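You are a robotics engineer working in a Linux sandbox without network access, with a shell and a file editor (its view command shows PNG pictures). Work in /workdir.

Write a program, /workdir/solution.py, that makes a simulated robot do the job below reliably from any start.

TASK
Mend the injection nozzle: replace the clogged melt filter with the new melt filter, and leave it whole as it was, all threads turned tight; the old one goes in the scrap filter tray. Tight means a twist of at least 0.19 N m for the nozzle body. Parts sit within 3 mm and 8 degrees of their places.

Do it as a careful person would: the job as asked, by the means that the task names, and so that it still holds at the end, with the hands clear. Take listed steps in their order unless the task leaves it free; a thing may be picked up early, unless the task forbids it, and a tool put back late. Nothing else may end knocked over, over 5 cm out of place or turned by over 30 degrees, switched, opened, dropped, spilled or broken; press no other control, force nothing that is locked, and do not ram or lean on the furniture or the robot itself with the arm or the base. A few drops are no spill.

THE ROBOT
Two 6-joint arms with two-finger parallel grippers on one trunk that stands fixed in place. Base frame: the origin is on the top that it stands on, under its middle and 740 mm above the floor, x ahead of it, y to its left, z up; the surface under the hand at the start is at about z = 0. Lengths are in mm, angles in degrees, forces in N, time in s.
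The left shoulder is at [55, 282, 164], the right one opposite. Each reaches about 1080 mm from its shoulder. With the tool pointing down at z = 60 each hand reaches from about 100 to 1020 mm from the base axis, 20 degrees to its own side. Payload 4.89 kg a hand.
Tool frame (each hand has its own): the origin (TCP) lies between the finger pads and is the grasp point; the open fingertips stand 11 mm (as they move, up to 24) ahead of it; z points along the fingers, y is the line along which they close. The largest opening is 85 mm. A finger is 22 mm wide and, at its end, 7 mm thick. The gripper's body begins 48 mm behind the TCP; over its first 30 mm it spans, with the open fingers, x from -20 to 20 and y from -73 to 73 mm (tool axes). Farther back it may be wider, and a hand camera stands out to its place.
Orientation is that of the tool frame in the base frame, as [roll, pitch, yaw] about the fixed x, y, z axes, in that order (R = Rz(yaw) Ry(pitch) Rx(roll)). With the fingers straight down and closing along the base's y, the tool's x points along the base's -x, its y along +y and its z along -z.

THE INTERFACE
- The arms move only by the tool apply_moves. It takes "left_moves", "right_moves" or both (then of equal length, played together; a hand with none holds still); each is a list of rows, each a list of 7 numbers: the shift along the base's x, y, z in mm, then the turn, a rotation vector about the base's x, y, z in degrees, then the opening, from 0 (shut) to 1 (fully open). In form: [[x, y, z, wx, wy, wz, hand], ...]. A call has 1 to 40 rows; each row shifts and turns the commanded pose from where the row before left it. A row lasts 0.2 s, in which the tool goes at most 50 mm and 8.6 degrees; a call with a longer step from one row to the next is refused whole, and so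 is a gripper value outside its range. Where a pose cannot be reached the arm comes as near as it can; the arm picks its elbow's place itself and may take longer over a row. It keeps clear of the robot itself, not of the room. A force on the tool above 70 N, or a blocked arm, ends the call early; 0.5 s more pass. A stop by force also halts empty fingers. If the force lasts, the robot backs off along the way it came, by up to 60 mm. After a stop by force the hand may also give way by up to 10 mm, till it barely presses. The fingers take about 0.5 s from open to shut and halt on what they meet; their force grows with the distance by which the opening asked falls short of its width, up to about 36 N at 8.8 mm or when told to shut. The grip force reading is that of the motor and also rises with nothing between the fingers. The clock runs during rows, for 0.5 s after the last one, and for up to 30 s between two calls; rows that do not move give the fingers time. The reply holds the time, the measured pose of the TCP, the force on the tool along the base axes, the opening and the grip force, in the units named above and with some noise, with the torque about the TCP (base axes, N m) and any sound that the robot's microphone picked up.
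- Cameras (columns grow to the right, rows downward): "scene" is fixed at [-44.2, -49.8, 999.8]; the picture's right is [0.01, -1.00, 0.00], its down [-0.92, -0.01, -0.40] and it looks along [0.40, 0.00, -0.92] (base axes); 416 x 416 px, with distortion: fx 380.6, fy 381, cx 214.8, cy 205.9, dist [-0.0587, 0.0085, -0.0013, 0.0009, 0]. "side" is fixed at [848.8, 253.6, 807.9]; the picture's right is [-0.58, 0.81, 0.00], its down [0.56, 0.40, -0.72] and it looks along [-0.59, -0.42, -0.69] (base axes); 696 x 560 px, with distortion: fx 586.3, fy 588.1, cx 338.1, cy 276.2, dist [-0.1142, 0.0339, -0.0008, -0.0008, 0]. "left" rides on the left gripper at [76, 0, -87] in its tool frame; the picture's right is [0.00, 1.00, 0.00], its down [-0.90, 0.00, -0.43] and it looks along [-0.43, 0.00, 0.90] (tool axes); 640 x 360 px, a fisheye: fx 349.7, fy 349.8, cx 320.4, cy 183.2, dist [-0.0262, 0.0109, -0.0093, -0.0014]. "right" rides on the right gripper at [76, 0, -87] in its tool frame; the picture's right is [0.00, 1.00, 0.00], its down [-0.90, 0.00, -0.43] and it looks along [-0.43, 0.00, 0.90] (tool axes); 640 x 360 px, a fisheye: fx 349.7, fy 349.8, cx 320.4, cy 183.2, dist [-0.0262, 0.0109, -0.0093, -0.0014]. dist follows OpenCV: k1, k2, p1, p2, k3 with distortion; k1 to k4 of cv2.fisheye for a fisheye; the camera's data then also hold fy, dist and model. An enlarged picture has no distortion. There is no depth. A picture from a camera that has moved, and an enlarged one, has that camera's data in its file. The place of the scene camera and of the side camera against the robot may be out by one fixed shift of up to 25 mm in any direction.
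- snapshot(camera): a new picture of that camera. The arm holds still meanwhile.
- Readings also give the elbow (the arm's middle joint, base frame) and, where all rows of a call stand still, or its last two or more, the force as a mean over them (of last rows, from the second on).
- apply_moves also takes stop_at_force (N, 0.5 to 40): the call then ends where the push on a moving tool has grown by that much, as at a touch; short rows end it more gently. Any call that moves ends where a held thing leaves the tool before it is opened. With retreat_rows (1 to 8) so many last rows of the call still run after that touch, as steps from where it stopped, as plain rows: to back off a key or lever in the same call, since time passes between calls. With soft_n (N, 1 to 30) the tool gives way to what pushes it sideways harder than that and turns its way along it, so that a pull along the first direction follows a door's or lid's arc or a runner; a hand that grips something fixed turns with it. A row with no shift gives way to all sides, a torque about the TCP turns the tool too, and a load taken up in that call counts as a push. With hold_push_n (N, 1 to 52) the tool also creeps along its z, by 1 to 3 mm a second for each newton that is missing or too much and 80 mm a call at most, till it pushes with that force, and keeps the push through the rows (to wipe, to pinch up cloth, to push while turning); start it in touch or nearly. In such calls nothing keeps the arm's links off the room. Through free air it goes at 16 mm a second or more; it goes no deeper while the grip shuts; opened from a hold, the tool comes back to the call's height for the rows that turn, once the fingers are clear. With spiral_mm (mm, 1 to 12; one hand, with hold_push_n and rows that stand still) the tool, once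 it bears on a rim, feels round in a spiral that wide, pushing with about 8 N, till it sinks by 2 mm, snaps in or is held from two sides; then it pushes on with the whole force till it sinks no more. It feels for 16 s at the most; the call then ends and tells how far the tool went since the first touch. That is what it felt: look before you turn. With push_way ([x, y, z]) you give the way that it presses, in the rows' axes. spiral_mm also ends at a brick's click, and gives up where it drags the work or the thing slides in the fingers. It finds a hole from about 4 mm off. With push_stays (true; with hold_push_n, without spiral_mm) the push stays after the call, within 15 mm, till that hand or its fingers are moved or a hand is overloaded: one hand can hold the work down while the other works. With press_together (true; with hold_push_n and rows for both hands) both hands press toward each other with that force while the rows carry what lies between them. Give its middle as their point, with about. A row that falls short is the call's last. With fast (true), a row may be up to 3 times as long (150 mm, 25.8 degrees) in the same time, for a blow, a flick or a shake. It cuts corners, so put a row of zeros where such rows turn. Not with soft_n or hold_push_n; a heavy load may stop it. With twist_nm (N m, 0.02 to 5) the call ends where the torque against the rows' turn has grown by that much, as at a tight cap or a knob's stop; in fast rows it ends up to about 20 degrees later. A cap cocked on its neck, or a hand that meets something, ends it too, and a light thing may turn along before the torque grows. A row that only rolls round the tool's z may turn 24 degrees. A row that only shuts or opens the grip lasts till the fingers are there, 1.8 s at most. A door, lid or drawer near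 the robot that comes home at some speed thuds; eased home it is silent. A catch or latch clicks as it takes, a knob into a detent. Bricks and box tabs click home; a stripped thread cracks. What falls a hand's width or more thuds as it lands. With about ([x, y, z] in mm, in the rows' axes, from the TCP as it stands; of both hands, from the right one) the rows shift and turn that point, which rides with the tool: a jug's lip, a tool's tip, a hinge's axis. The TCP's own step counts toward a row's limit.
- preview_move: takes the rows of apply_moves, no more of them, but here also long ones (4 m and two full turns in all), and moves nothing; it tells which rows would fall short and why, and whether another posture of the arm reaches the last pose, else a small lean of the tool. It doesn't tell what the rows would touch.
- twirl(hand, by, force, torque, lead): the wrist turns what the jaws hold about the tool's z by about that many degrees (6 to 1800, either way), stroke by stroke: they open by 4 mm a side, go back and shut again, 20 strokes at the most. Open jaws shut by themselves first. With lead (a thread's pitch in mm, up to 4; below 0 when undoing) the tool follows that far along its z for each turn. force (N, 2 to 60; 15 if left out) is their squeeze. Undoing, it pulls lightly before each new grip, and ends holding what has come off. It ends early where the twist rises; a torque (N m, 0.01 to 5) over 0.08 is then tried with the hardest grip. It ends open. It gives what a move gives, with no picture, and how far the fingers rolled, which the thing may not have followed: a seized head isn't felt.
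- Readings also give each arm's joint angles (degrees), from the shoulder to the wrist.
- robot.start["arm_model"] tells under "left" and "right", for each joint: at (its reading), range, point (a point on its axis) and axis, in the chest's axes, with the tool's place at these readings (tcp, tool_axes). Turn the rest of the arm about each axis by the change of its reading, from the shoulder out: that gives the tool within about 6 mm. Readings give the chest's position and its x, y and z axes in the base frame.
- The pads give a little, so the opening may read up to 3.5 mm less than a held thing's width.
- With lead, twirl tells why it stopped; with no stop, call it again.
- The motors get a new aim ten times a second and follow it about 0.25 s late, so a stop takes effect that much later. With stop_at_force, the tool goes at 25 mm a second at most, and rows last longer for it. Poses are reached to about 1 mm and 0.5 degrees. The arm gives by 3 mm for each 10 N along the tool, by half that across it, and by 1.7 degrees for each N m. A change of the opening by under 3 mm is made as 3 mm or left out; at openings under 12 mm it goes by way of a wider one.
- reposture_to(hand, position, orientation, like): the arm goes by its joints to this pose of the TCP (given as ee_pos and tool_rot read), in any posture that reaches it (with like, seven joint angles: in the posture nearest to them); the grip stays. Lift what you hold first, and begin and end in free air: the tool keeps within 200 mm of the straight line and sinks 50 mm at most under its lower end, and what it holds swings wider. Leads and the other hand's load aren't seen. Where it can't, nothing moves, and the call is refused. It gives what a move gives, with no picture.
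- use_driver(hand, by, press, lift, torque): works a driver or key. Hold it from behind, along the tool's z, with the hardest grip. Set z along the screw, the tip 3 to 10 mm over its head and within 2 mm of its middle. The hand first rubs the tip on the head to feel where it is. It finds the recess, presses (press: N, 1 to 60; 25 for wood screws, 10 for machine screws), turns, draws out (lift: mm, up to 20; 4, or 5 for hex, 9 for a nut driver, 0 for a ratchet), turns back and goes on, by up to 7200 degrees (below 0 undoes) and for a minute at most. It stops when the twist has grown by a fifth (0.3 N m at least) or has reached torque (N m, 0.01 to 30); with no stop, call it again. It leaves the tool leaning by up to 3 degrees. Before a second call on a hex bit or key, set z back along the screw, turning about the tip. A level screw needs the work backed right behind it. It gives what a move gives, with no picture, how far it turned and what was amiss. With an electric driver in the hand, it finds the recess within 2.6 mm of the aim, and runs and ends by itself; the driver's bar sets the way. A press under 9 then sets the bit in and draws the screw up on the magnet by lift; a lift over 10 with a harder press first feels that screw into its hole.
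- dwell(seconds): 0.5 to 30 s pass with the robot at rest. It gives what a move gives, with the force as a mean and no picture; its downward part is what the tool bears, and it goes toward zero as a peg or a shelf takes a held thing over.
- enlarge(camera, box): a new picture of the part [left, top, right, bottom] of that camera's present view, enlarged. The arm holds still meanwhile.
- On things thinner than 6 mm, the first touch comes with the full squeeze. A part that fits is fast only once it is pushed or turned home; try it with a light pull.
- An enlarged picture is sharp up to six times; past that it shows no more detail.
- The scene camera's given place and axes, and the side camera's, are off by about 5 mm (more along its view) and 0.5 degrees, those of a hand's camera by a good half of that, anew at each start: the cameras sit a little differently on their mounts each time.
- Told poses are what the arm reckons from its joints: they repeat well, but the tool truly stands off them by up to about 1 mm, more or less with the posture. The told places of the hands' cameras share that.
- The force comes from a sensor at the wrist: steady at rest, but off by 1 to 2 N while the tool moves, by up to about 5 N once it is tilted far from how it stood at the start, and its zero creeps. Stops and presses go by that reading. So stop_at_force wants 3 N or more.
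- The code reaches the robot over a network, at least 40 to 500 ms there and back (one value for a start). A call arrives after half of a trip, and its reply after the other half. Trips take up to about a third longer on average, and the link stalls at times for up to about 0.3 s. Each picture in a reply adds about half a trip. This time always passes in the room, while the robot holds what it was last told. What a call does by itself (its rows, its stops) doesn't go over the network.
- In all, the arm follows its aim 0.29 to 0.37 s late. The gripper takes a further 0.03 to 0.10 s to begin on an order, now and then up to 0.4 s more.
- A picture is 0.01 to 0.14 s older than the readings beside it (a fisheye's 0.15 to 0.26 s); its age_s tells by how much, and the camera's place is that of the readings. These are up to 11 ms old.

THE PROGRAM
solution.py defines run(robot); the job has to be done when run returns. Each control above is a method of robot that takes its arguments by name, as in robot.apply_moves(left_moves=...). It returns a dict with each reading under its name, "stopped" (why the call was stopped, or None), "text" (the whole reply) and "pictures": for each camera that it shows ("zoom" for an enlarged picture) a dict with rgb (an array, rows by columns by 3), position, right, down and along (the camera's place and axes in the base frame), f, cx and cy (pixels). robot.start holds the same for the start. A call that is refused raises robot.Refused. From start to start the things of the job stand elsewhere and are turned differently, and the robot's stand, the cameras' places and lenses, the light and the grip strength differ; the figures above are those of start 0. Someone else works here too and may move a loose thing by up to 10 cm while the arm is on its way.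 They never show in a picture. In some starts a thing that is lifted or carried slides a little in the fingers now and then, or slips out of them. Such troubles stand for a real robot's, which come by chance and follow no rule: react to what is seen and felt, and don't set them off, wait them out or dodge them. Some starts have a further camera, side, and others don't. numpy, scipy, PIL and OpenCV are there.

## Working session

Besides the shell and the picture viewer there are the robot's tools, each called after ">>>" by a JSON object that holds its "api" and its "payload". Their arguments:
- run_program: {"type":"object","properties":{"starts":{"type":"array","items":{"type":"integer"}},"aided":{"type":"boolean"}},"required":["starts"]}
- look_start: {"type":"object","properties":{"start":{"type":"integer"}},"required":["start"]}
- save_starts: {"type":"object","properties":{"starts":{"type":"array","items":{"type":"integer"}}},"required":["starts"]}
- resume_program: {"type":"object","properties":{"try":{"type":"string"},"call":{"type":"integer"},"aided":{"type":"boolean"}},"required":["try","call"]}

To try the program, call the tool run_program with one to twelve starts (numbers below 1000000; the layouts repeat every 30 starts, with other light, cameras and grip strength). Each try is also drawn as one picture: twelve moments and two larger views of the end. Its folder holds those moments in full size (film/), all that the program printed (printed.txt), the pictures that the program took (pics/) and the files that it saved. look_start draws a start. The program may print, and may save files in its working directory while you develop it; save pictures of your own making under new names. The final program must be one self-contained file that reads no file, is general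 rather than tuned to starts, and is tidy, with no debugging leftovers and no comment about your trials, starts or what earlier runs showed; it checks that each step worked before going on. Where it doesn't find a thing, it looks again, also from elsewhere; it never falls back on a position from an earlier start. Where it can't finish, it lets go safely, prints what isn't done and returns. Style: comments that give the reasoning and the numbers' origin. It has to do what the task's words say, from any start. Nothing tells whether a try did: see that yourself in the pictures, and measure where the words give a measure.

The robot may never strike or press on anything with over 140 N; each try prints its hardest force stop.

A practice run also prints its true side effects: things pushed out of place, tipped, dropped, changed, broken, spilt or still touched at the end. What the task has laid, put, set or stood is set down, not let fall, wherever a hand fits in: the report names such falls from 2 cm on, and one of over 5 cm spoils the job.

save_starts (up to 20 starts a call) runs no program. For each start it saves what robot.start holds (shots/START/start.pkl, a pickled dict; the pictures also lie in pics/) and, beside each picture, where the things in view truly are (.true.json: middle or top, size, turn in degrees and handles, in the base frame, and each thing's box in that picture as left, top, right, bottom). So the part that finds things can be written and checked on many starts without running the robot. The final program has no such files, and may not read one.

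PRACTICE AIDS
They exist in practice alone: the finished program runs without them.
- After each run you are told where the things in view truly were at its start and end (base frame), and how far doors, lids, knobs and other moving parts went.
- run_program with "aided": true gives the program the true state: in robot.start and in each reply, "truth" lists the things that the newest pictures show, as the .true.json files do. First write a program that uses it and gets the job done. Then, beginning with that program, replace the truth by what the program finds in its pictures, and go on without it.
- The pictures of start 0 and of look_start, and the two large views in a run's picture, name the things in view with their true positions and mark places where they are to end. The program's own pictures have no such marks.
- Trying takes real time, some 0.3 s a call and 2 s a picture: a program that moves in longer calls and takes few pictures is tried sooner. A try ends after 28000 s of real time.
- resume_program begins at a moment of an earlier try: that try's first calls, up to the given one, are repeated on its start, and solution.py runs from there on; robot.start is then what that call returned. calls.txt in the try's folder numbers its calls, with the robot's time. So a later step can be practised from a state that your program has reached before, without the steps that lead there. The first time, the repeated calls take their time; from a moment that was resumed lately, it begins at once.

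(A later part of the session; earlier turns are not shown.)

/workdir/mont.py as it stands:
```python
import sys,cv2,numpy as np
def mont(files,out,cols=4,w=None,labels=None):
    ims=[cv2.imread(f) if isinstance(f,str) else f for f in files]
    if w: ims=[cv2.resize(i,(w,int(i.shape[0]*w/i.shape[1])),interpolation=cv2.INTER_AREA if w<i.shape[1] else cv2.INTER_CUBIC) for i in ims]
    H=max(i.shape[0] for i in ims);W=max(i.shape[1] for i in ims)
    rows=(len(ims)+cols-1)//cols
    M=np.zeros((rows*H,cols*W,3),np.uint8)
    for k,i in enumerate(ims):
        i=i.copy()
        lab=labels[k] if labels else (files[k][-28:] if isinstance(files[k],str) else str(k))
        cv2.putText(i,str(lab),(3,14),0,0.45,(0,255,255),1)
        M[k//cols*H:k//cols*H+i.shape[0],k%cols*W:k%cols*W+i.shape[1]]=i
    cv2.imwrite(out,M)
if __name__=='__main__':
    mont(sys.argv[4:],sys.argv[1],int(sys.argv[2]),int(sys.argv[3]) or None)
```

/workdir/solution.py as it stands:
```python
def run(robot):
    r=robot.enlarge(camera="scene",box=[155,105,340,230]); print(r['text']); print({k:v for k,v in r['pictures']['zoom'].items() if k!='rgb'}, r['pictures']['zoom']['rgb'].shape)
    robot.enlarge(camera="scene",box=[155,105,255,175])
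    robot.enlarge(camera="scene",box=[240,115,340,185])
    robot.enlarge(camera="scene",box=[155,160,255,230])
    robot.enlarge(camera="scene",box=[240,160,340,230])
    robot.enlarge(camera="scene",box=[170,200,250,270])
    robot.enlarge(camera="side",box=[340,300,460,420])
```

View /workdir/v/m.png

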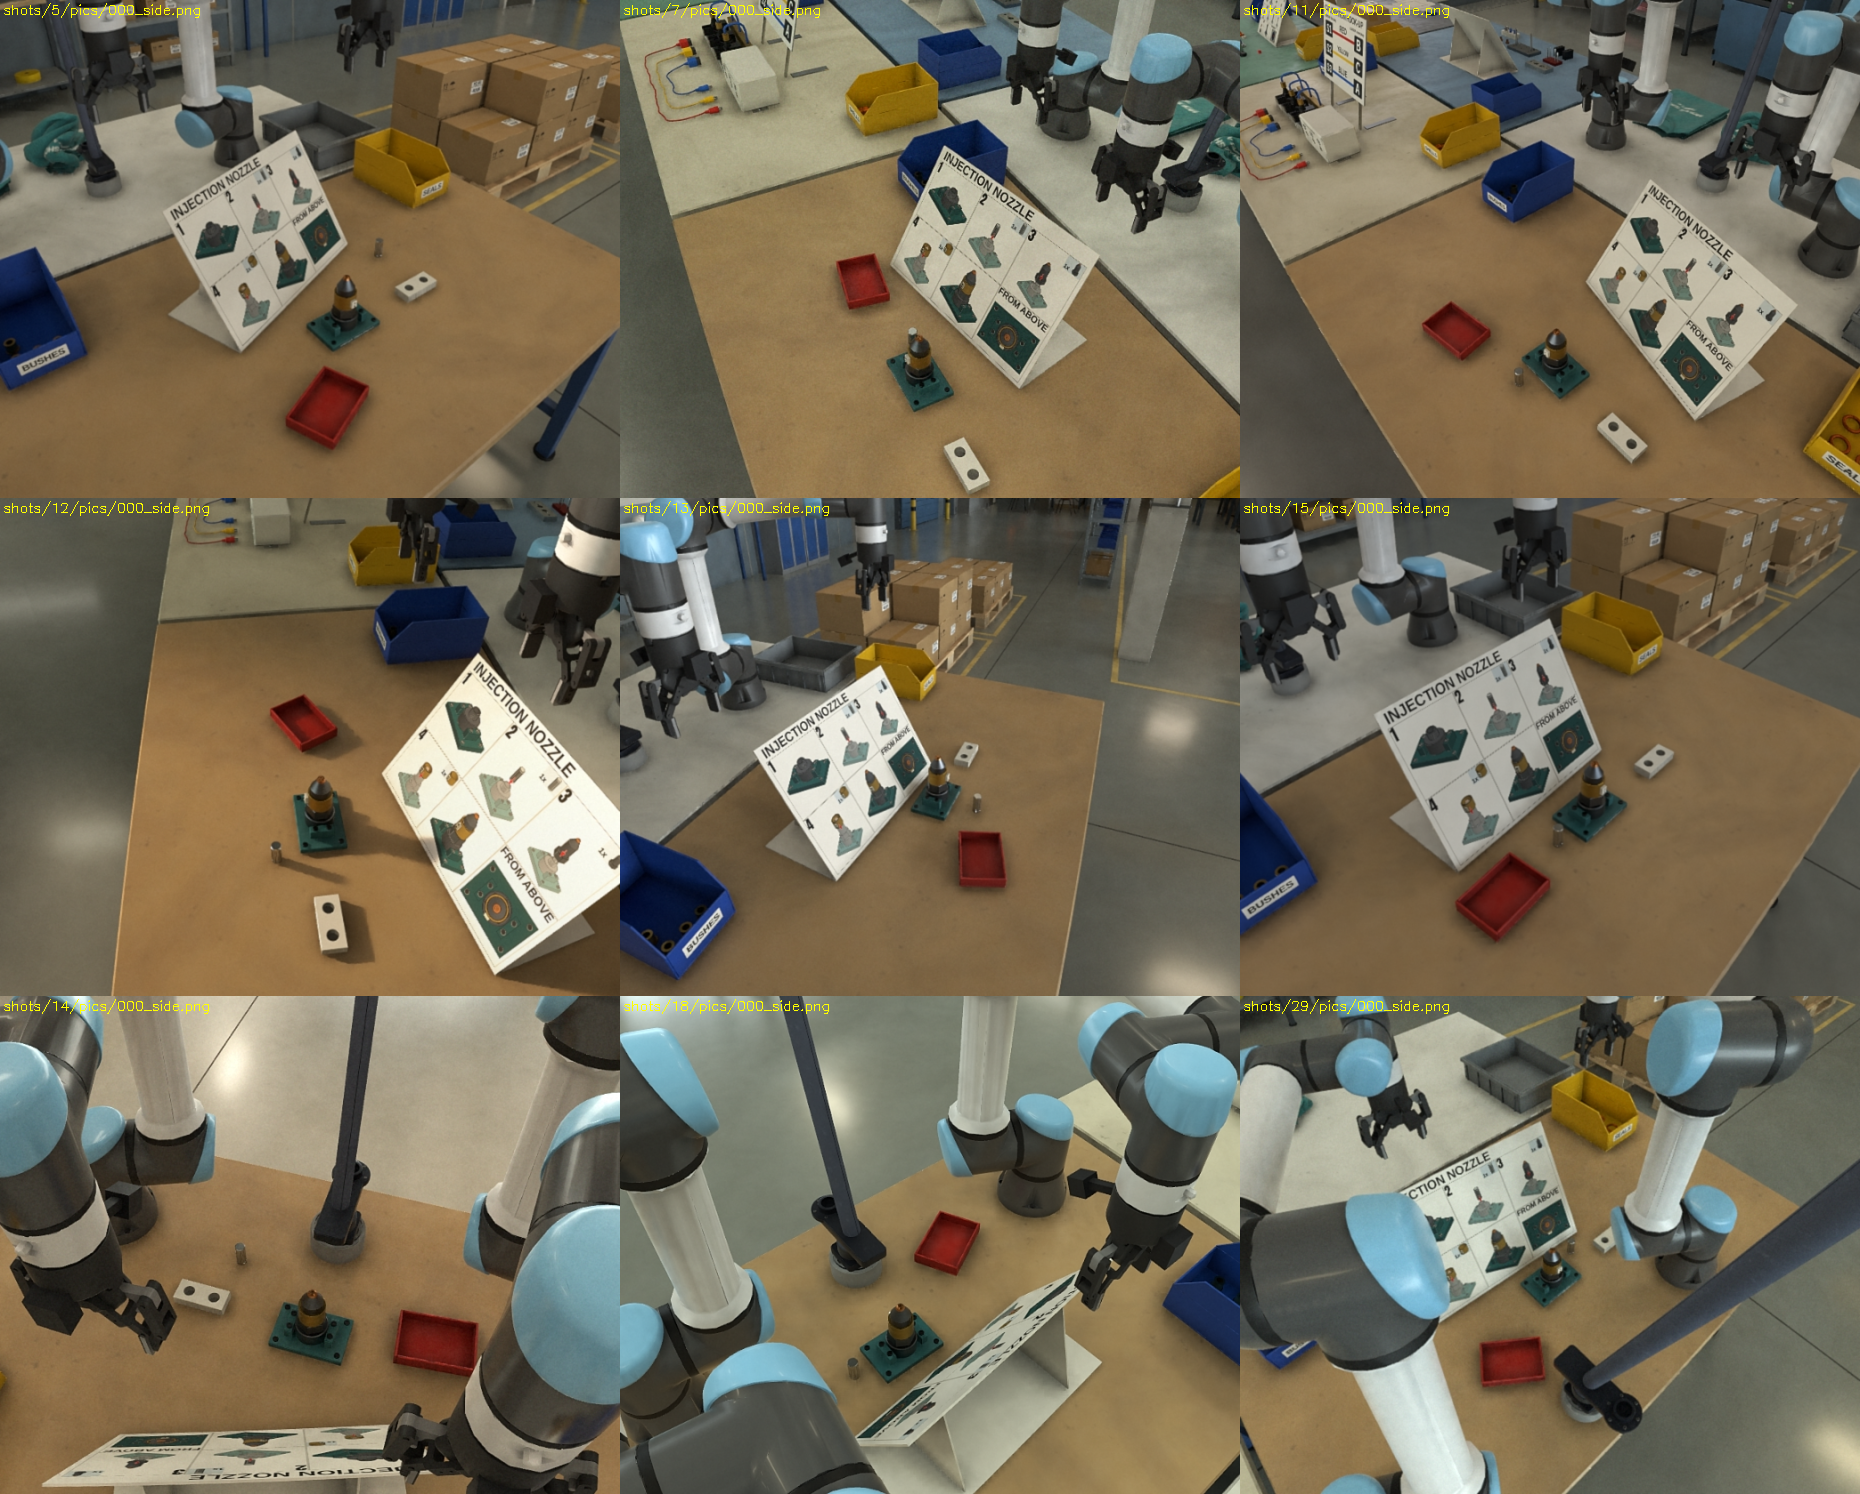

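View /workdir/runs/003_start0/film.png

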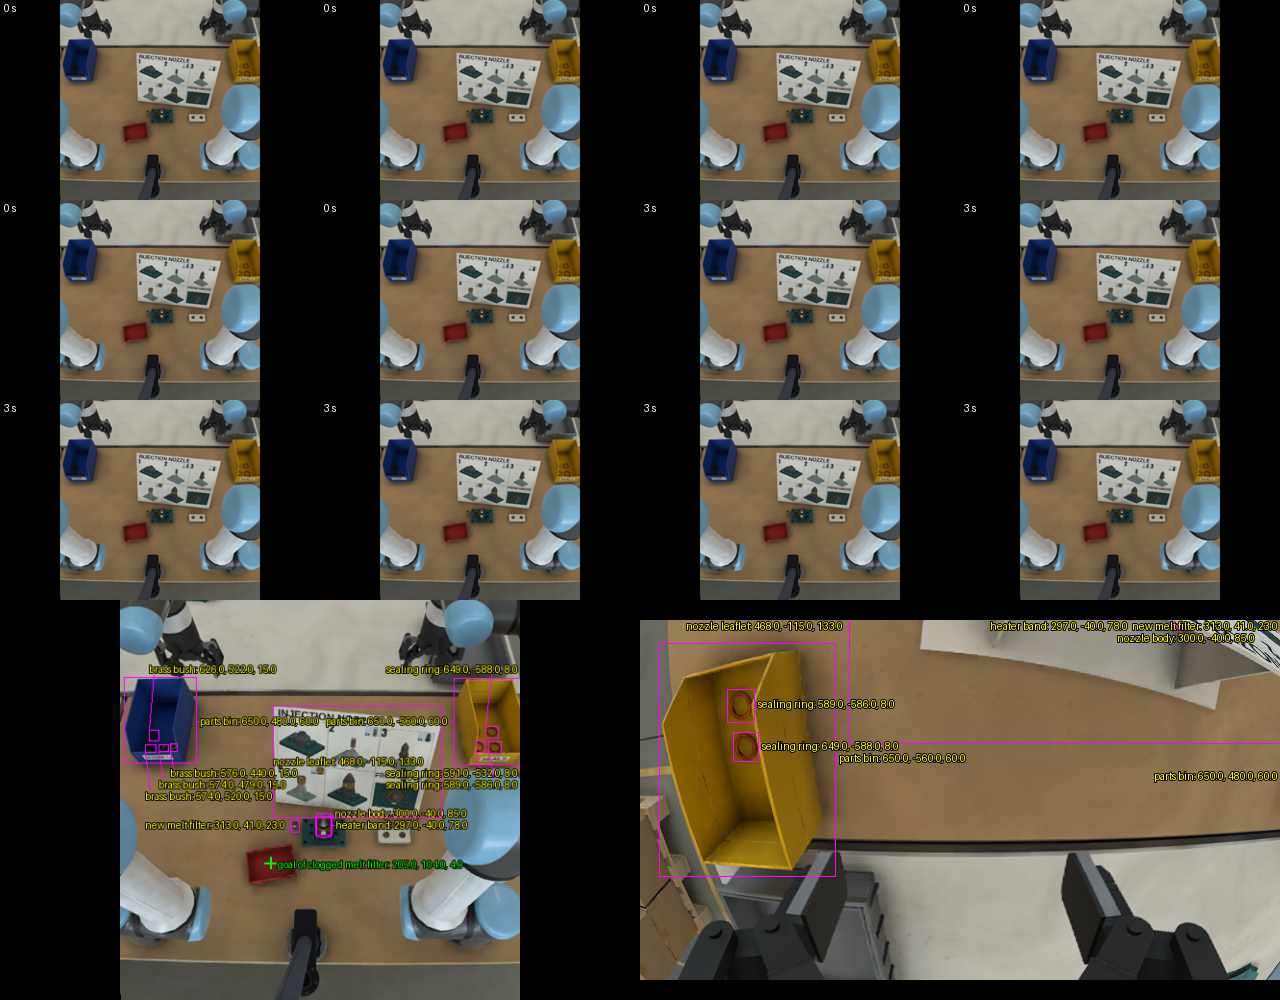

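```bash
cd /workdir; cat > lib0.py <<'E'
import numpy as np, cv2, math, time, json
from scipy.spatial.transform import Rotation as Rot
np.set_printoptions(precision=2, suppress=True, linewidth=160)
def down(yaw):
    return Rot.from_euler('z',yaw,degrees=True).as_matrix()@np.diag([-1.,1,-1])
class Arm:
    def __init__(s,robot,side):
        s.robot=robot; s.side=side; s.take(robot.start); s.open=min(1,s.width/85.); 
    def take(s,r):
        s.r=r; k=s.side+'_'
        s.p=np.array(r[k+'ee_pos'],float); s.R=Rot.from_euler('xyz',r[k+'tool_rot'],degrees=True).as_matrix()
        s.F=np.array(r[k+'wrist_force']); s.T=np.array(r[k+'wrist_torque']); s.width=r[k+'width']; s.q=r[k+'joint angles']
    def show(s,tag):
        r=s.r;k=s.side+'_'
        print(f"{tag}: t={r['time']} p={s.p} rot={r[k+'tool_rot']} F={s.F} T={s.T} w={s.width} g={r[k+'grip_force']} q={s.q} stop={r['stopped']}")
        extra=[l for l in r['text'].split('\n') if not l.startswith(('left_','right_','chest','time'))]
        if extra: print('    ',extra)
        if r.get('pictures'): print('    pics',list(r['pictures']))
    def rows(s,rows,tag='',**kw):
        r=s.robot.apply_moves(**{s.side+'_moves':[[float(x) for x in row] for row in rows]},**kw); s.take(r); s.open=rows[-1][6]; s.show(tag); return r
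    def go(s,p=None,R=None,op=None,step=40,astep=8,hold=0,tag='go',**kw):
        d=np.zeros(3) if p is None else np.array(p,float)-s.p
        w=np.zeros(3) if R is None else Rot.from_matrix(R@s.R.T).as_rotvec(degrees=True)
        op=s.open if op is None else op
        n=max(1,int(math.ceil(max(np.linalg.norm(d)/step,np.linalg.norm(w)/astep))))
        rows=[[*(d/n),*(w/n),op]]*n+[[0,0,0,0,0,0,op]]*hold
        while rows:
            r=s.rows(rows[:40],tag,**kw); rows=rows[40:]
            if r['stopped']: break
        return r
    def by(s,d,**kw): return s.go(s.p+np.array(d,float),**kw)
    def grip(s,op,tag='grip'): return s.rows([[0,0,0,0,0,0,op]]*3,tag)
    def call(s,name,**kw):
        r=getattr(s.robot,name)(**kw); s.take(r); s.show(name); return r
def truth(r,keys=('filter','nozzle b','heater','scrap')):
    t=r.get('truth')
    if t is None: return
    if isinstance(t,dict): t=t.get('things',t)
    for x in t:
        if any(k in x['name'] for k in keys): print('      T',{k:v for k,v in x.items() if k!='box'})
def proj(c,P):
    P=np.atleast_2d(np.array(P,float))-c['position']
    x=P@np.array(c['right']);y=P@np.array(c['down']);z=P@np.array(c['along'])
    m=c.get('model'); fy=c.get('fy',c['f'])
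    if m=='fisheye':
        r=np.hypot(x,y);th=np.arctan2(r,z);k=c['dist']
        td=th*(1+k[0]*th**2+k[1]*th**4+k[2]*th**6+k[3]*th**8); sc=td/np.maximum(r,1e-9); a=x*sc;b=y*sc
    else:
        a=x/z;b=y/z
        if m=='radial':
            k1,k2,p1,p2,k3=c['dist'];r2=a*a+b*b;g=1+k1*r2+k2*r2**2+k3*r2**3
            a,b=a*g+2*p1*a*b+p2*(r2+2*a*a),b*g+p1*(r2+2*b*b)+2*p2*a*b
    return np.stack([c['f']*a+c['cx'],fy*b+c['cy']],1)
def zoom(robot,cam,c,P,half):
    u=proj(c,P)[0]; h=c['f']*half/np.linalg.norm(np.array(P)-c['position'])
    H,W=c['rgb'].shape[:2]
    box=[int(max(0,u[0]-h)),int(max(0,u[1]-h)),int(min(W,u[0]+h)),int(min(H,u[1]+h))]
    r=robot.enlarge(camera=cam,box=box); print('zoom',cam,box,r['text']); truth(r); return r['pictures']['zoom']
E
cat > e1.py <<'E'
def run(robot):
    print(type(robot.start['truth']), str(robot.start['truth'])[:300])
    A=Arm(robot,'right'); side=robot.start['pictures']['side']; scene=robot.start['pictures']['scene']
    zoom(robot,'side',side,A.p+[0,0,80],170)
    zoom(robot,'scene',scene,[265,-40,10],60)
    A.go([300,-40,330],down(0))
    r=robot.snapshot(camera='right'); print(r.keys(),r['text'])
    A.go([300,-40,170],down(0))
    r=robot.snapshot(camera='right'); truth(r)
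    zoom(robot,'side',side,A.p+[0,0,60],170)
    A.go([300,-40,80],down(0),step=20)
    r=robot.snapshot(camera='right'); truth(r)
    A.grip(0.45)
    A.grip(0.0)
    zoom(robot,'side',side,[300,-40,90],90)
    A.by([0,0,20],step=4,hold=2)
    A.by([0,0,60],step=10,hold=2)
    r=robot.snapshot(camera='right'); truth(r)
    zoom(robot,'side',side,[300,-40,110],90)
    A.go([230,-140,160],down(0))
    A.go([230,-140,30],down(0))
    A.by([0,0,-20],step=3,stop_at_force=4)
    A.grip(0.8)
    r=robot.snapshot(camera='right'); truth(r)
    A.by([0,0,140])
    A.go([300,-40,160],down(0))
    r=robot.snapshot(camera='right'); truth(r)
    A.go([300,-40,92],down(0),step=20)
    A.call('twirl',hand='right',by=-360,force=30,lead=-2)
    zoom(robot,'side',side,[300,-40,90],90)
E
cat lib0.py e1.py > solution.py
```

```text
(no output)
```

>>> {"api": "run_program", "payload": {"starts": [0], "aided": true}}

```text
start 0: the program ran to its end; ended at 69 s after 27 calls; force stops 0; side effects: none; picture: runs/004_start0/film.png
truly, at the start (base frame, mm): new melt filter middle [313.0, 41.0, 23.0], turned -177.0 degrees; heater band middle [297.0, -40.0, 78.0], turned -90.0 degrees; nozzle body middle [300.0, -40.0, 85.0], turned -90.0 degrees; scrap top [205.0, 104.0, 4.0], turned -79.0 degrees; nozzle leaflet middle [468.0, -115.0, 133.0], turned -96.0 degrees; brass bush middle [576.0, 440.0, 15.0], turned 180.0 degrees; parts bin middle [650.0, 480.0, 60.0], turned -89.0 degrees; brass bush middle [574.0, 479.0, 15.0], turned 180.0 degrees; parts bin middle [650.0, -560.0, 60.0], turned -89.0 degrees; sealing ring middle [591.0, -532.0, 8.0], turned 180.0 degrees; brass bush middle [574.0, 520.0, 15.0], turned 180.0 degrees; brass bush middle [626.0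, 522.0, 15.0], turned 180.0 degrees; sealing ring middle [589.0, -586.0, 8.0], turned 180.0 degrees; sealing ring middle [649.0, -588.0, 8.0], turned 180.0 degrees
truly, at the end (base frame, mm): new melt filter middle [313.0, 41.0, 23.0], turned -177.0 degrees; heater band middle [227.0, -145.0, 16.0], turned -83.0 degrees; nozzle body middle [300.0, -40.0, 87.0], turned -102.0 degrees; scrap top [205.0, 104.0, 4.0], turned -79.0 degrees; nozzle leaflet middle [468.0, -115.0, 133.0], turned -96.0 degrees; scrap filter tray middle [205.0, 104.0, 13.0], turned -79.0 degrees; filter block middle [290.0, -240.0, 9.0], turned -90.0 degrees; brass bush middle [576.0, 440.0, 15.0], turned 180.0 degrees; parts bin middle [650.0, 480.0, 60.0], turned -89.0 degrees; brass bush middle [574.0, 479.0, 15.0], turned 180.0 degrees; brass bush middle [574.0, 520.0, 15.0], turned 180.0 degrees; brass bush middle [626.0, 522.0, 15.0], turned 180.0 degrees
 ["right joints allow a turn about the tool's z of: [140.0, -210.0]"]
go: t=31.2 p=[299.9 -39.7 158.7] rot=[-179.6, -0.1, 180.0] F=[-0.5  0.1 -0.5] T=[-0.02 -0.08  0.  ] w=68.0 g=0.1 q=[40.6, -1.8, 0.0, 120.4, 118.3, 90.3, 40.6] stop=None
     ["right joints allow a turn about the tool's z of: [130.0, -210.0]"]
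      T {'name': 'new melt filter', 'centre': [313.0, 41.0, 23.0], 'size': [18.0, 18.0, 46.0], 'yaw': -177.0, 'tilt': 0, 'foot_top_z': [0.0, 46.0]}
      T {'name': 'heater band', 'centre': [227.0, -145.0, 16.0], 'size': [43.0, 48.0, 32.0], 'yaw': -83.0, 'tilt': 0, 'foot_top_z': [0.0, 32.0]}
      T {'name': 'nozzle body', 'centre': [300.0, -40.0, 85.0], 'size': [41.0, 47.0, 90.0], 'yaw': -90.0, 'tilt': 0, 'foot_top_z': [40.0, 130.0]}
      T {'name': 'scrap', 'top': [205.0, 104.0, 4.0], 'size': [118.0, 78.0], 'yaw': -79.0}
      T {'name': 'scrap filter tray', 'centre': [205.0, 104.0, 13.0], 'size': [130.0, 90.0, 25.0], 'yaw': -79.0, 'tilt': 0, 'foot_top_z': [0.0, 25.0]}
      T {'name': 'filter block', 'centre': [290.0, -240.0, 9.0], 'size': [90.0, 40.0, 18.0], 'yaw': -90.0, 'tilt': 0, 'foot_top_z': [0.0, 18.0]}
go: t=33.6 p=[300.  -40.2  92.4] rot=[179.8, -0.1, 180.0] F=[-0.5 -0.1  0.3] T=[ 0.01 -0.07  0.02] w=68.0 g=0.1 q=[40.2, 4.0, 0.0, 126.3, 130.4, 89.8, 40.3] stop=None
     ["right joints allow a turn about the tool's z of: [130.0, -210.0]"]
twirl: t=68.8 p=[300.4 -40.   94.7] rot=[179.7, 0.2, -0.3] F=[-0.5 -0.1 -0.7] T=[ 0.01 -0.07  0.02] w=53.2 g=0.1 q=[40.4, 4.0, 0.0, 125.8, 129.4, 90.2, -139.3] stop=None
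     ['fingers rolled: -360.0', 'strokes: 4']
zoom side [332, 277, 443, 388] 5.03 times; it has an f, cx and cy of its own
      T {'name': 'new melt filter', 'centre': [313.0, 41.0, 23.0], 'size': [18.0, 18.0, 46.0], 'yaw': -177.0, 'tilt': 0, 'foot_top_z': [0.0, 46.0]}
      T {'name': 'heater band', 'centre': [227.0, -145.0, 16.0], 'size': [43.0, 48.0, 32.0], 'yaw': -83.0, 'tilt': 0, 'foot_top_z': [0.0, 32.0]}
      T {'name': 'nozzle body', 'centre': [300.0, -40.0, 87.0], 'size': [41.0, 47.0, 90.0], 'yaw': -102.0, 'tilt': 0, 'foot_top_z': [42.0, 132.0]}
      T {'name': 'scrap', 'top': [205.0, 104.0, 4.0], 'size': [118.0, 78.0], 'yaw': -79.0}
      T {'name': 'scrap filter tray', 'centre': [205.0, 104.0, 13.0], 'size': [130.0, 90.0, 25.0], 'yaw': -79.0, 'tilt': 0, 'foot_top_z': [0.0, 25.0]}
      T {'name': 'filter block', 'centre': [290.0, -240.0, 9.0], 'size': [90.0, 40.0, 18.0], 'yaw': -90.0, 'tilt': 0, 'foot_top_z': [0.0, 18.0]}
```

```bash
cd /workdir; grep -v "      T \|joints allow" runs/004_start0/printed.txt | cut -c1-250; cat runs/004_start0/calls.txt | cut -c1-150 | head -8; ls runs/004_start0/pics/*.png; python3 mont.py v/m.png 3 620 $(ls runs/004_start0/pics/*.png | grep -v 000_)
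```

```text
<class 'list'> [{'name': 'new melt filter', 'centre': [313.0, 41.0, 23.0], 'size': [18.0, 18.0, 46.0], 'yaw': -177.0, 'tilt': 0, 'foot_top_z': [0.0, 46.0]}, {'name': 'heater band', 'centre': [297.0, -40.0, 78.0], 'size': [43.0, 48.0, 32.0], 'yaw': -9
zoom side [0, 86, 201, 364] 1.94 times; it has an f, cx and cy of its own
zoom scene [190, 225, 234, 269] 9.42 times; it has an f, cx and cy of its own
go: t=4.0 p=[300.4 -40.1 330.3] rot=[-179.9, 0.1, 179.9] F=[0.  0.2 0. ] T=[-0.02  0.    0.02] w=85.2 g=0.0 q=[40.4, -8.5, 0.0, 100.2, 91.8, 90.2, 40.5] stop=None
dict_keys(['stopped', 'text', 'taken', 'truth', 'pictures']) taken
go: t=6.5 p=[300.  -40.3 169.7] rot=[-180.0, 0.0, -180.0] F=[-0.3  0.3 -0.3] T=[-0.03 -0.05  0.01] w=85.2 g=0.0 q=[40.4, -2.9, 0.0, 119.6, 116.7, 90.0, 40.4] stop=None
zoom side [276, 152, 510, 387] 2.36 times; it has an f, cx and cy of its own
go: t=9.5 p=[300.2 -39.8  82.1] rot=[179.9, 0.2, -180.0] F=[-2.  -1.7  6.8] T=[ 0.05 -0.1   0.01] w=85.2 g=0.1 q=[40.4, 5.2, 0.0, 127.1, 132.5, 90.0, 40.4] stop=None
grip: t=11.9 p=[300.2 -39.7  82.1] rot=[179.7, 0.1, -180.0] F=[-1.3 -1.3  7.6] T=[-0.04 -0.03  0.01] w=42.8 g=17.0 q=[40.3, 5.1, 0.0, 127.1, 132.6, 89.8, 40.3] stop=None
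grip: t=13.5 p=[300.2 -39.7  82.2] rot=[179.7, 0.1, -180.0] F=[-1.4 -1.3  7.5] T=[-0.04 -0.03  0.03] w=42.8 g=34.4 q=[40.3, 5.1, 0.0, 127.1, 132.5, 89.8, 40.3] stop=None
zoom side [332, 277, 443, 388] 5.03 times; it has an f, cx and cy of its own
go: t=16.4 p=[300.2 -39.7 100.4] rot=[179.7, 0.1, 179.9] F=[-0.2  0.3 -1. ] T=[-0.05 -0.02 -0.01] w=42.8 g=33.9 q=[40.3, 3.1, 0.0, 125.9, 129.2, 89.8, 40.3] stop=None
go: t=19.0 p=[300.  -39.7 160.5] rot=[-179.9, -0.3, 179.9] F=[ 0.  -0.2 -1.7] T=[ 0.03  0.   -0.01] w=42.8 g=34.0 q=[40.3, -2.0, 0.0, 120.3, 118.0, 89.9, 40.4] stop=None
zoom side [332, 268, 445, 381] 4.95 times; it has an f, cx and cy of its own
go: t=21.7 p=[ 229.9 -139.3  159.6] rot=[179.8, 0.1, 180.0] F=[-0.2  0.1 -1.2] T=[ 0.   -0.02  0.01] w=42.8 g=34.1 q=[34.6, -22.2, 0.0, 135.7, 113.7, 89.9, 34.7] stop=None
go: t=23.5 p=[ 230.2 -141.2   30.4] rot=[179.8, 0.1, 180.0] F=[-0.2 -0.2 -0.5] T=[ 0.03 -0.04  0.  ] w=42.8 g=33.8 q=[34.3, -4.8, 0.0, 148.4, 143.8, 89.9, 34.4] stop=None
go: t=25.4 p=[ 230.  -141.    22.4] rot=[179.9, 0.1, 180.0] F=[-0.1  0.4  1.4] T=[-0.09 -0.02  0.01] w=42.8 g=34.3 q=[34.4, -3.1, 0.0, 148.9, 145.9, 90.0, 34.4] stop=stopped in row 5 (right hand): the force on the tool changed by as much as was asked
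grip: t=27.2 p=[ 230.  -141.    22.4] rot=[179.9, 0.1, 180.0] F=[-0.2  0.1  0.2] T=[-0.02 -0.03  0.  ] w=68.0 g=0.1 q=[34.4, -3.1, 0.0, 148.9, 145.9, 90.0, 34.4] stop=None
go: t=29.4 p=[ 230.4 -140.4  162.8] rot=[179.8, 0.2, 180.0] F=[-0.4 -0.2 -0.3] T=[ 0.04 -0.06  0.  ] w=68.0 g=0.1 q=[34.4, -22.7, 0.0, 135.5, 113.1, 90.0, 34.5] stop=None
go: t=31.2 p=[299.9 -39.7 158.7] rot=[-179.6, -0.1, 180.0] F=[-0.5  0.1 -0.5] T=[-0.02 -0.08  0.  ] w=68.0 g=0.1 q=[40.6, -1.8, 0.0, 120.4, 118.3, 90.3, 40.6] stop=None
go: t=33.6 p=[300.  -40.2  92.4] rot=[179.8, -0.1, 180.0] F=[-0.5 -0.1  0.3] T=[ 0.01 -0.07  0.02] w=68.0 g=0.1 q=[40.2, 4.0, 0.0, 126.3, 130.4, 89.8, 40.3] stop=None
twirl: t=68.8 p=[300.4 -40.   94.7] rot=[179.7, 0.2, -0.3] F=[-0.5 -0.1 -0.7] T=[ 0.01 -0.07  0.02] w=53.2 g=0.1 q=[40.4, 4.0, 0.0, 125.8, 129.4, 90.2, -139.3] stop=None
     ['fingers rolled: -360.0', 'strokes: 4']
zoom side [332, 277, 443, 388] 5.03 times; it has an f, cx and cy of its own
1 0.2 s enlarge
2 0.7 s enlarge
3 4.0 s apply_moves
4 4.3 s snapshot
5 6.5 s apply_moves
6 6.8 s snapshot
7 7.3 s enlarge
8 9.5 s apply_moves
runs/004_start0/pics/000_left.png
runs/004_start0/pics/000_right.png
runs/004_start0/pics/000_scene.png
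runs/004_start0/pics/000_side.png
runs/004_start0/pics/001_zoom.png
runs/004_start0/pics/002_zoom.png
runs/004_start0/pics/004_right.png
runs/004_start0/pics/007_right.png
runs/004_start0/pics/008_zoom.png
runs/004_start0/pics/010_right.png
runs/004_start0/pics/014_zoom.png
runs/004_start0/pics/018_right.png
runs/004_start0/pics/019_zoom.png
runs/004_start0/pics/025_right.png
runs/004_start0/pics/029_right.png
runs/004_start0/pics/033_zoom.png
```

View /workdir/v/m.png

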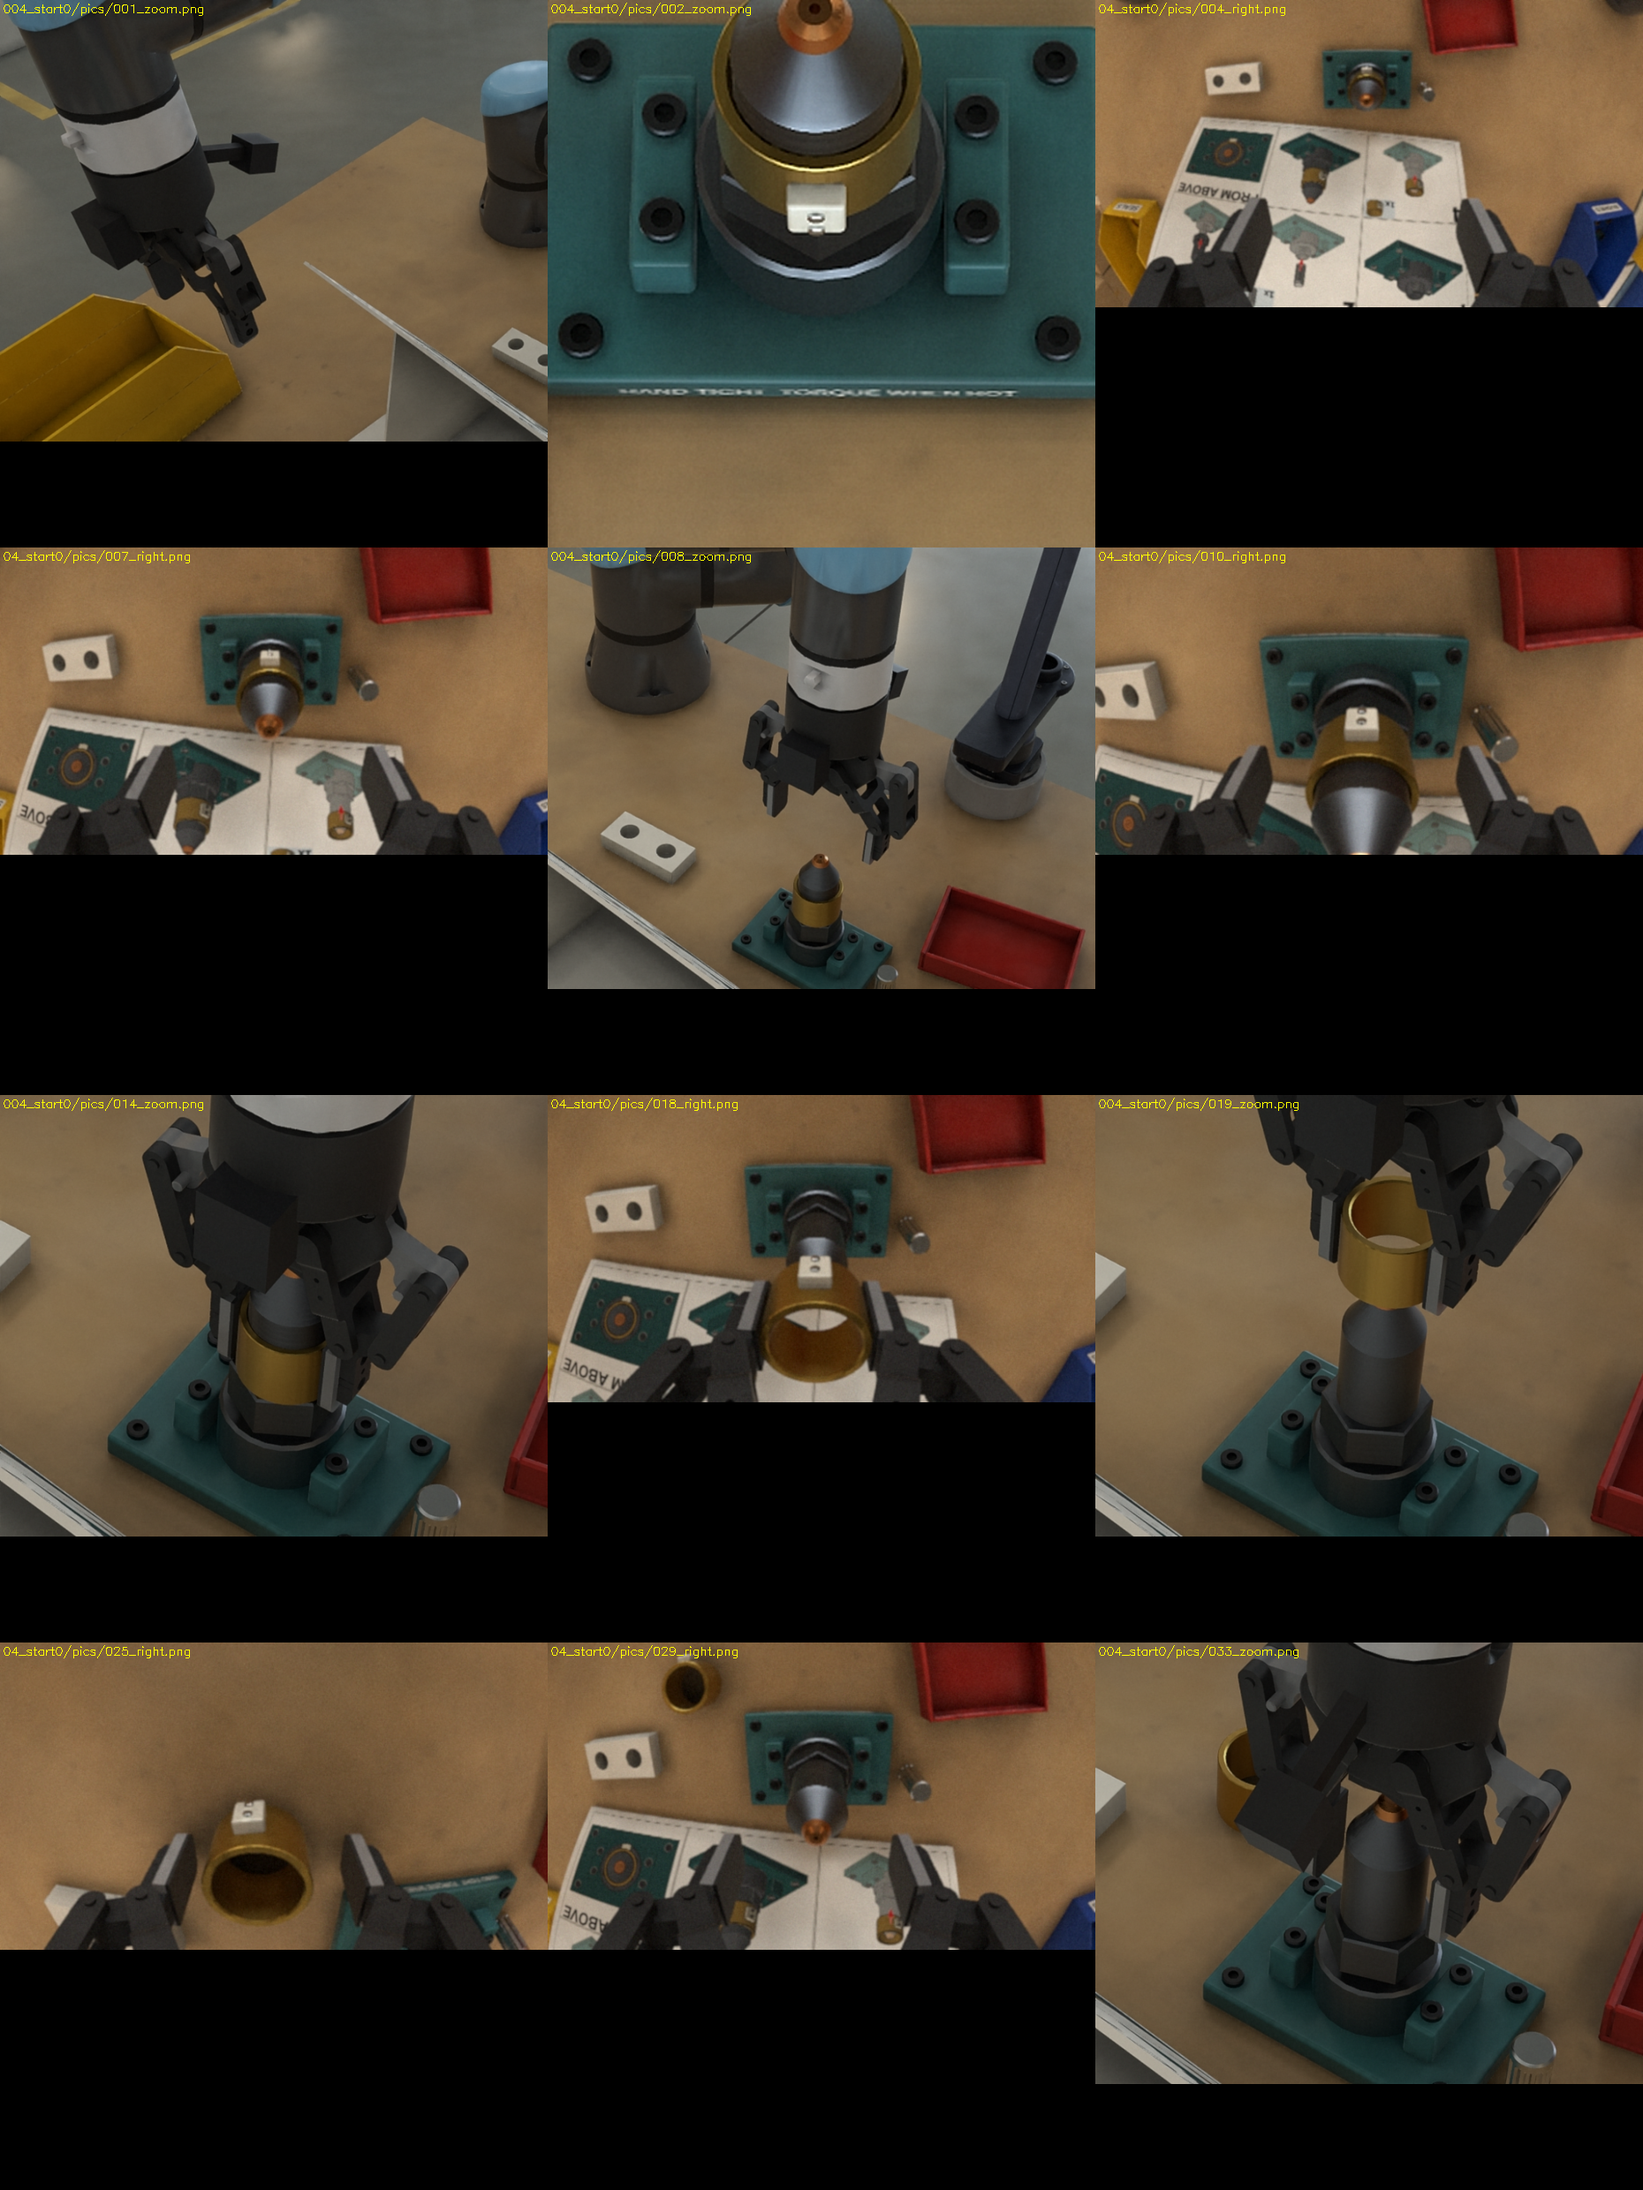

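```bash
cd /workdir; cat > patch.py <<'E'
s=open('lib0.py').read()
s=s.replace("s.open=min(1,s.width/85.); ","s.open=min(1,s.width/85.); s.cp=s.p.copy(); s.cR=s.R.copy()")
s=s.replace("s.take(r); s.open=rows[-1][6]; s.show(tag); return r","""s.take(r); s.open=rows[-1][6]; s.show(tag)
        for row in rows:
            s.cp=s.cp+row[:3]; s.cR=Rot.from_rotvec(row[3:6],degrees=True).as_matrix()@s.cR
        if r['stopped'] or 'hold_push_n' in kw or 'soft_n' in kw: s.cp=s.p.copy(); s.cR=s.R.copy()
        return r""")
s=s.replace("np.array(p,float)-s.p","np.array(p,float)-s.cp").replace("R@s.R.T","R@s.cR.T").replace("s.go(s.p+np","s.go(s.cp+np")
s=s.replace("s.take(r); s.show(name); return r","s.take(r); s.show(name); s.cp=s.p.copy(); s.cR=s.R.copy(); s.open=min(1,s.width/85); return r")
s=s.replace("('left_','right_','chest','time')","('left_','right_','chest','time','right joints','left joints')")
s=s.replace("print('      T',{k:v for k,v in x.items() if k!='box'})","print('      T',x['name'],x.get('centre'),x.get('size'),x.get('yaw'),x.get('tilt'),x.get('foot_top_z'))")
s=s.replace("keys=('filter','nozzle b','heater','scrap')","keys=('melt','nozzle b','heater')")
open('lib0.py','w').write(s)
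E
python3 patch.py
cat > e2.py <<'E'
import pickle
def run(robot):
    A=Arm(robot,'right'); side=pickle.load(open('/workdir/shots/0/start.pkl','rb'))['pictures']['side']
    r=A.call('twirl',hand='right',by=-1800,force=30,lead=-2)
    zoom(robot,'side',side,[300,-40,90],90)
    A.open=0
    if A.width>40: 
        r=A.call('twirl',hand='right',by=-1800,force=30,lead=-2); A.open=0
    A.by([0,0,10],step=2,hold=2)
    A.by([0,0,50],step=10,hold=2)
    zoom(robot,'side',side,[300,-40,90],70)
    A.go(R=down(0),hold=2)
    r=robot.snapshot(camera='right'); truth(r)
    A.go([190,-60,150],hold=2)
    A.go([190,-60,65],hold=2)
    A.by([0,0,-20],step=2,stop_at_force=4)
    A.grip(0.5)
    A.grip(0.8)
    r=robot.snapshot(camera='right'); truth(r)
    A.by([0,0,100])
    A.go([300,-40,150],hold=2)
    r=robot.snapshot(camera='right'); truth(r)
    zoom(robot,'right',r['pictures']['right'],[300,-40,60],40)
    zoom(robot,'side',side,[300,-40,50],60)
E
cat lib0.py e2.py > solution.py; tail -3 runs/004_start0/calls.txt
```

```text
25 33.6 s apply_moves
26 68.8 s twirl
27 69.1 s enlarge
```

>>> {"api": "resume_program", "payload": {"try": "004_start0", "call": 26, "aided": true}}

```text
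start 0: the program ran to its end; ended at 224 s after 19 calls; force stops 0; side effects: none; picture: runs/005_start0/film.png
truly, at the start (base frame, mm): new melt filter middle [313.0, 41.0, 23.0], turned -177.0 degrees; heater band middle [297.0, -40.0, 78.0], turned -90.0 degrees; nozzle body middle [300.0, -40.0, 85.0], turned -90.0 degrees; scrap top [205.0, 104.0, 4.0], turned -79.0 degrees; nozzle leaflet middle [468.0, -115.0, 133.0], turned -96.0 degrees; brass bush middle [576.0, 440.0, 15.0], turned 180.0 degrees; parts bin middle [650.0, 480.0, 60.0], turned -89.0 degrees; brass bush middle [574.0, 479.0, 15.0], turned 180.0 degrees; parts bin middle [650.0, -560.0, 60.0], turned -89.0 degrees; sealing ring middle [591.0, -532.0, 8.0], turned 180.0 degrees; brass bush middle [574.0, 520.0, 15.0], turned 180.0 degrees; brass bush middle [626.0, 522.0, 15.0], turned 180.0 degrees; sealing ring middle [589.0, -586.0, 8.0], turned 180.0 degrees; sealing ring middle [649.0, -588.0, 8.0], turned 180.0 degrees
truly, at the end (base frame, mm): new melt filter middle [313.0, 41.0, 23.0], turned -177.0 degrees; heater band middle [227.0, -145.0, 16.0], turned -83.0 degrees; nozzle body middle [189.0, -58.0, 45.0], turned -65.0 degrees; clogged melt filter middle [300.0, -40.0, 65.0], turned -90.0 degrees; scrap top [205.0, 104.0, 4.0], turned -79.0 degrees; nozzle leaflet middle [468.0, -115.0, 133.0], turned -96.0 degrees; scrap filter tray middle [205.0, 104.0, 13.0], turned -79.0 degrees; filter block middle [290.0, -240.0, 9.0], turned -90.0 degrees; brass bush middle [576.0, 440.0, 15.0], turned 180.0 degrees; parts bin middle [650.0, 480.0, 60.0], turned -89.0 degrees; brass bush middle [574.0, 479.0, 15.0], turned 180.0 degrees; brass bush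 middle [574.0, 520.0, 15.0], turned 180.0 degrees; brass bush middle [626.0, 522.0, 15.0], turned 180.0 degrees
in row 8 (right hand): the force on the tool changed by as much as was asked; the commanded pose now lies on the row's line, as far along as the tool got
     ["stopped in row 8 (right hand): the force on the tool changed by as much as was asked; the commanded pose now lies on the row's line, as far along as the tool got"]
grip: t=216.8 p=[188.9 -58.1  55.7] rot=[179.9, -0.3, 36.1] F=[-0.4 -0.2 -0.6] T=[ 0.01 -0.06  0.01] w=43.2 g=0.0 q=[50.1, -0.3, 0.0, 138.5, 138.4, 90.2, -166.0] stop=None
grip: t=218.5 p=[188.9 -58.2  55.6] rot=[179.9, -0.3, 36.1] F=[-0.5 -0.1 -0.7] T=[ 0.   -0.06  0.02] w=68.0 g=0.0 q=[50.1, -0.3, 0.0, 138.5, 138.4, 90.2, -166.0] stop=None
      T new melt filter [313.0, 41.0, 23.0] [18.0, 18.0, 46.0] -177.0 0 [0.0, 46.0]
      T heater band [227.0, -145.0, 16.0] [43.0, 48.0, 32.0] -83.0 0 [0.0, 32.0]
      T nozzle body [189.0, -58.0, 45.0] [41.0, 47.0, 90.0] -65.0 0 [0.0, 90.0]
      T clogged melt filter [300.0, -40.0, 65.0] [18.0, 18.0, 46.0] -90.0 0 [42.0, 88.0]
go: t=220.6 p=[188.6 -58.4 156. ] rot=[179.9, -0.4, 36.1] F=[-0.5 -0.1 -1.4] T=[ 0.   -0.07  0.02] w=68.0 g=0.0 q=[50.1, -12.0, 0.0, 129.8, 118.1, 90.2, -166.0] stop=None
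go: t=222.6 p=[298.8 -39.9 149.2] rot=[179.9, -0.3, 36.1] F=[-0.6  0.6 -0.2] T=[-0.1  -0.1   0.01] w=68.0 g=0.0 q=[40.5, -1.5, 0.0, 121.8, 120.6, 90.1, -175.5] stop=None
      T new melt filter [313.0, 41.0, 23.0] [18.0, 18.0, 46.0] -177.0 0 [0.0, 46.0]
      T heater band [227.0, -145.0, 16.0] [43.0, 48.0, 32.0] -83.0 0 [0.0, 32.0]
      T nozzle body [189.0, -58.0, 45.0] [41.0, 47.0, 90.0] -65.0 0 [0.0, 90.0]
      T clogged melt filter [300.0, -40.0, 65.0] [18.0, 18.0, 46.0] -90.0 0 [42.0, 88.0]
zoom right [247, 97, 393, 243] 4.22 times; it has an f, cx and cy of its own
      T new melt filter [313.0, 41.0, 23.0] [18.0, 18.0, 46.0] -177.0 0 [0.0, 46.0]
      T heater band [227.0, -145.0, 16.0] [43.0, 48.0, 32.0] -83.0 0 [0.0, 32.0]
      T nozzle body [189.0, -58.0, 45.0] [41.0, 47.0, 90.0] -65.0 0 [0.0, 90.0]
      T clogged melt filter [300.0, -40.0, 65.0] [18.0, 18.0, 46.0] -90.0 0 [42.0, 88.0]
zoom side [350, 313, 422, 385] 7.75 times; it has an f, cx and cy of its own
      T new melt filter [313.0, 41.0, 23.0] [18.0, 18.0, 46.0] -177.0 0 [0.0, 46.0]
      T heater band [227.0, -145.0, 16.0] [43.0, 48.0, 32.0] -83.0 0 [0.0, 32.0]
      T nozzle body [189.0, -58.0, 45.0] [41.0, 47.0, 90.0] -65.0 0 [0.0, 90.0]
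      T clogged melt filter [300.0, -40.0, 65.0] [18.0, 18.0, 46.0] -90.0 0 [42.0, 88.0]
```

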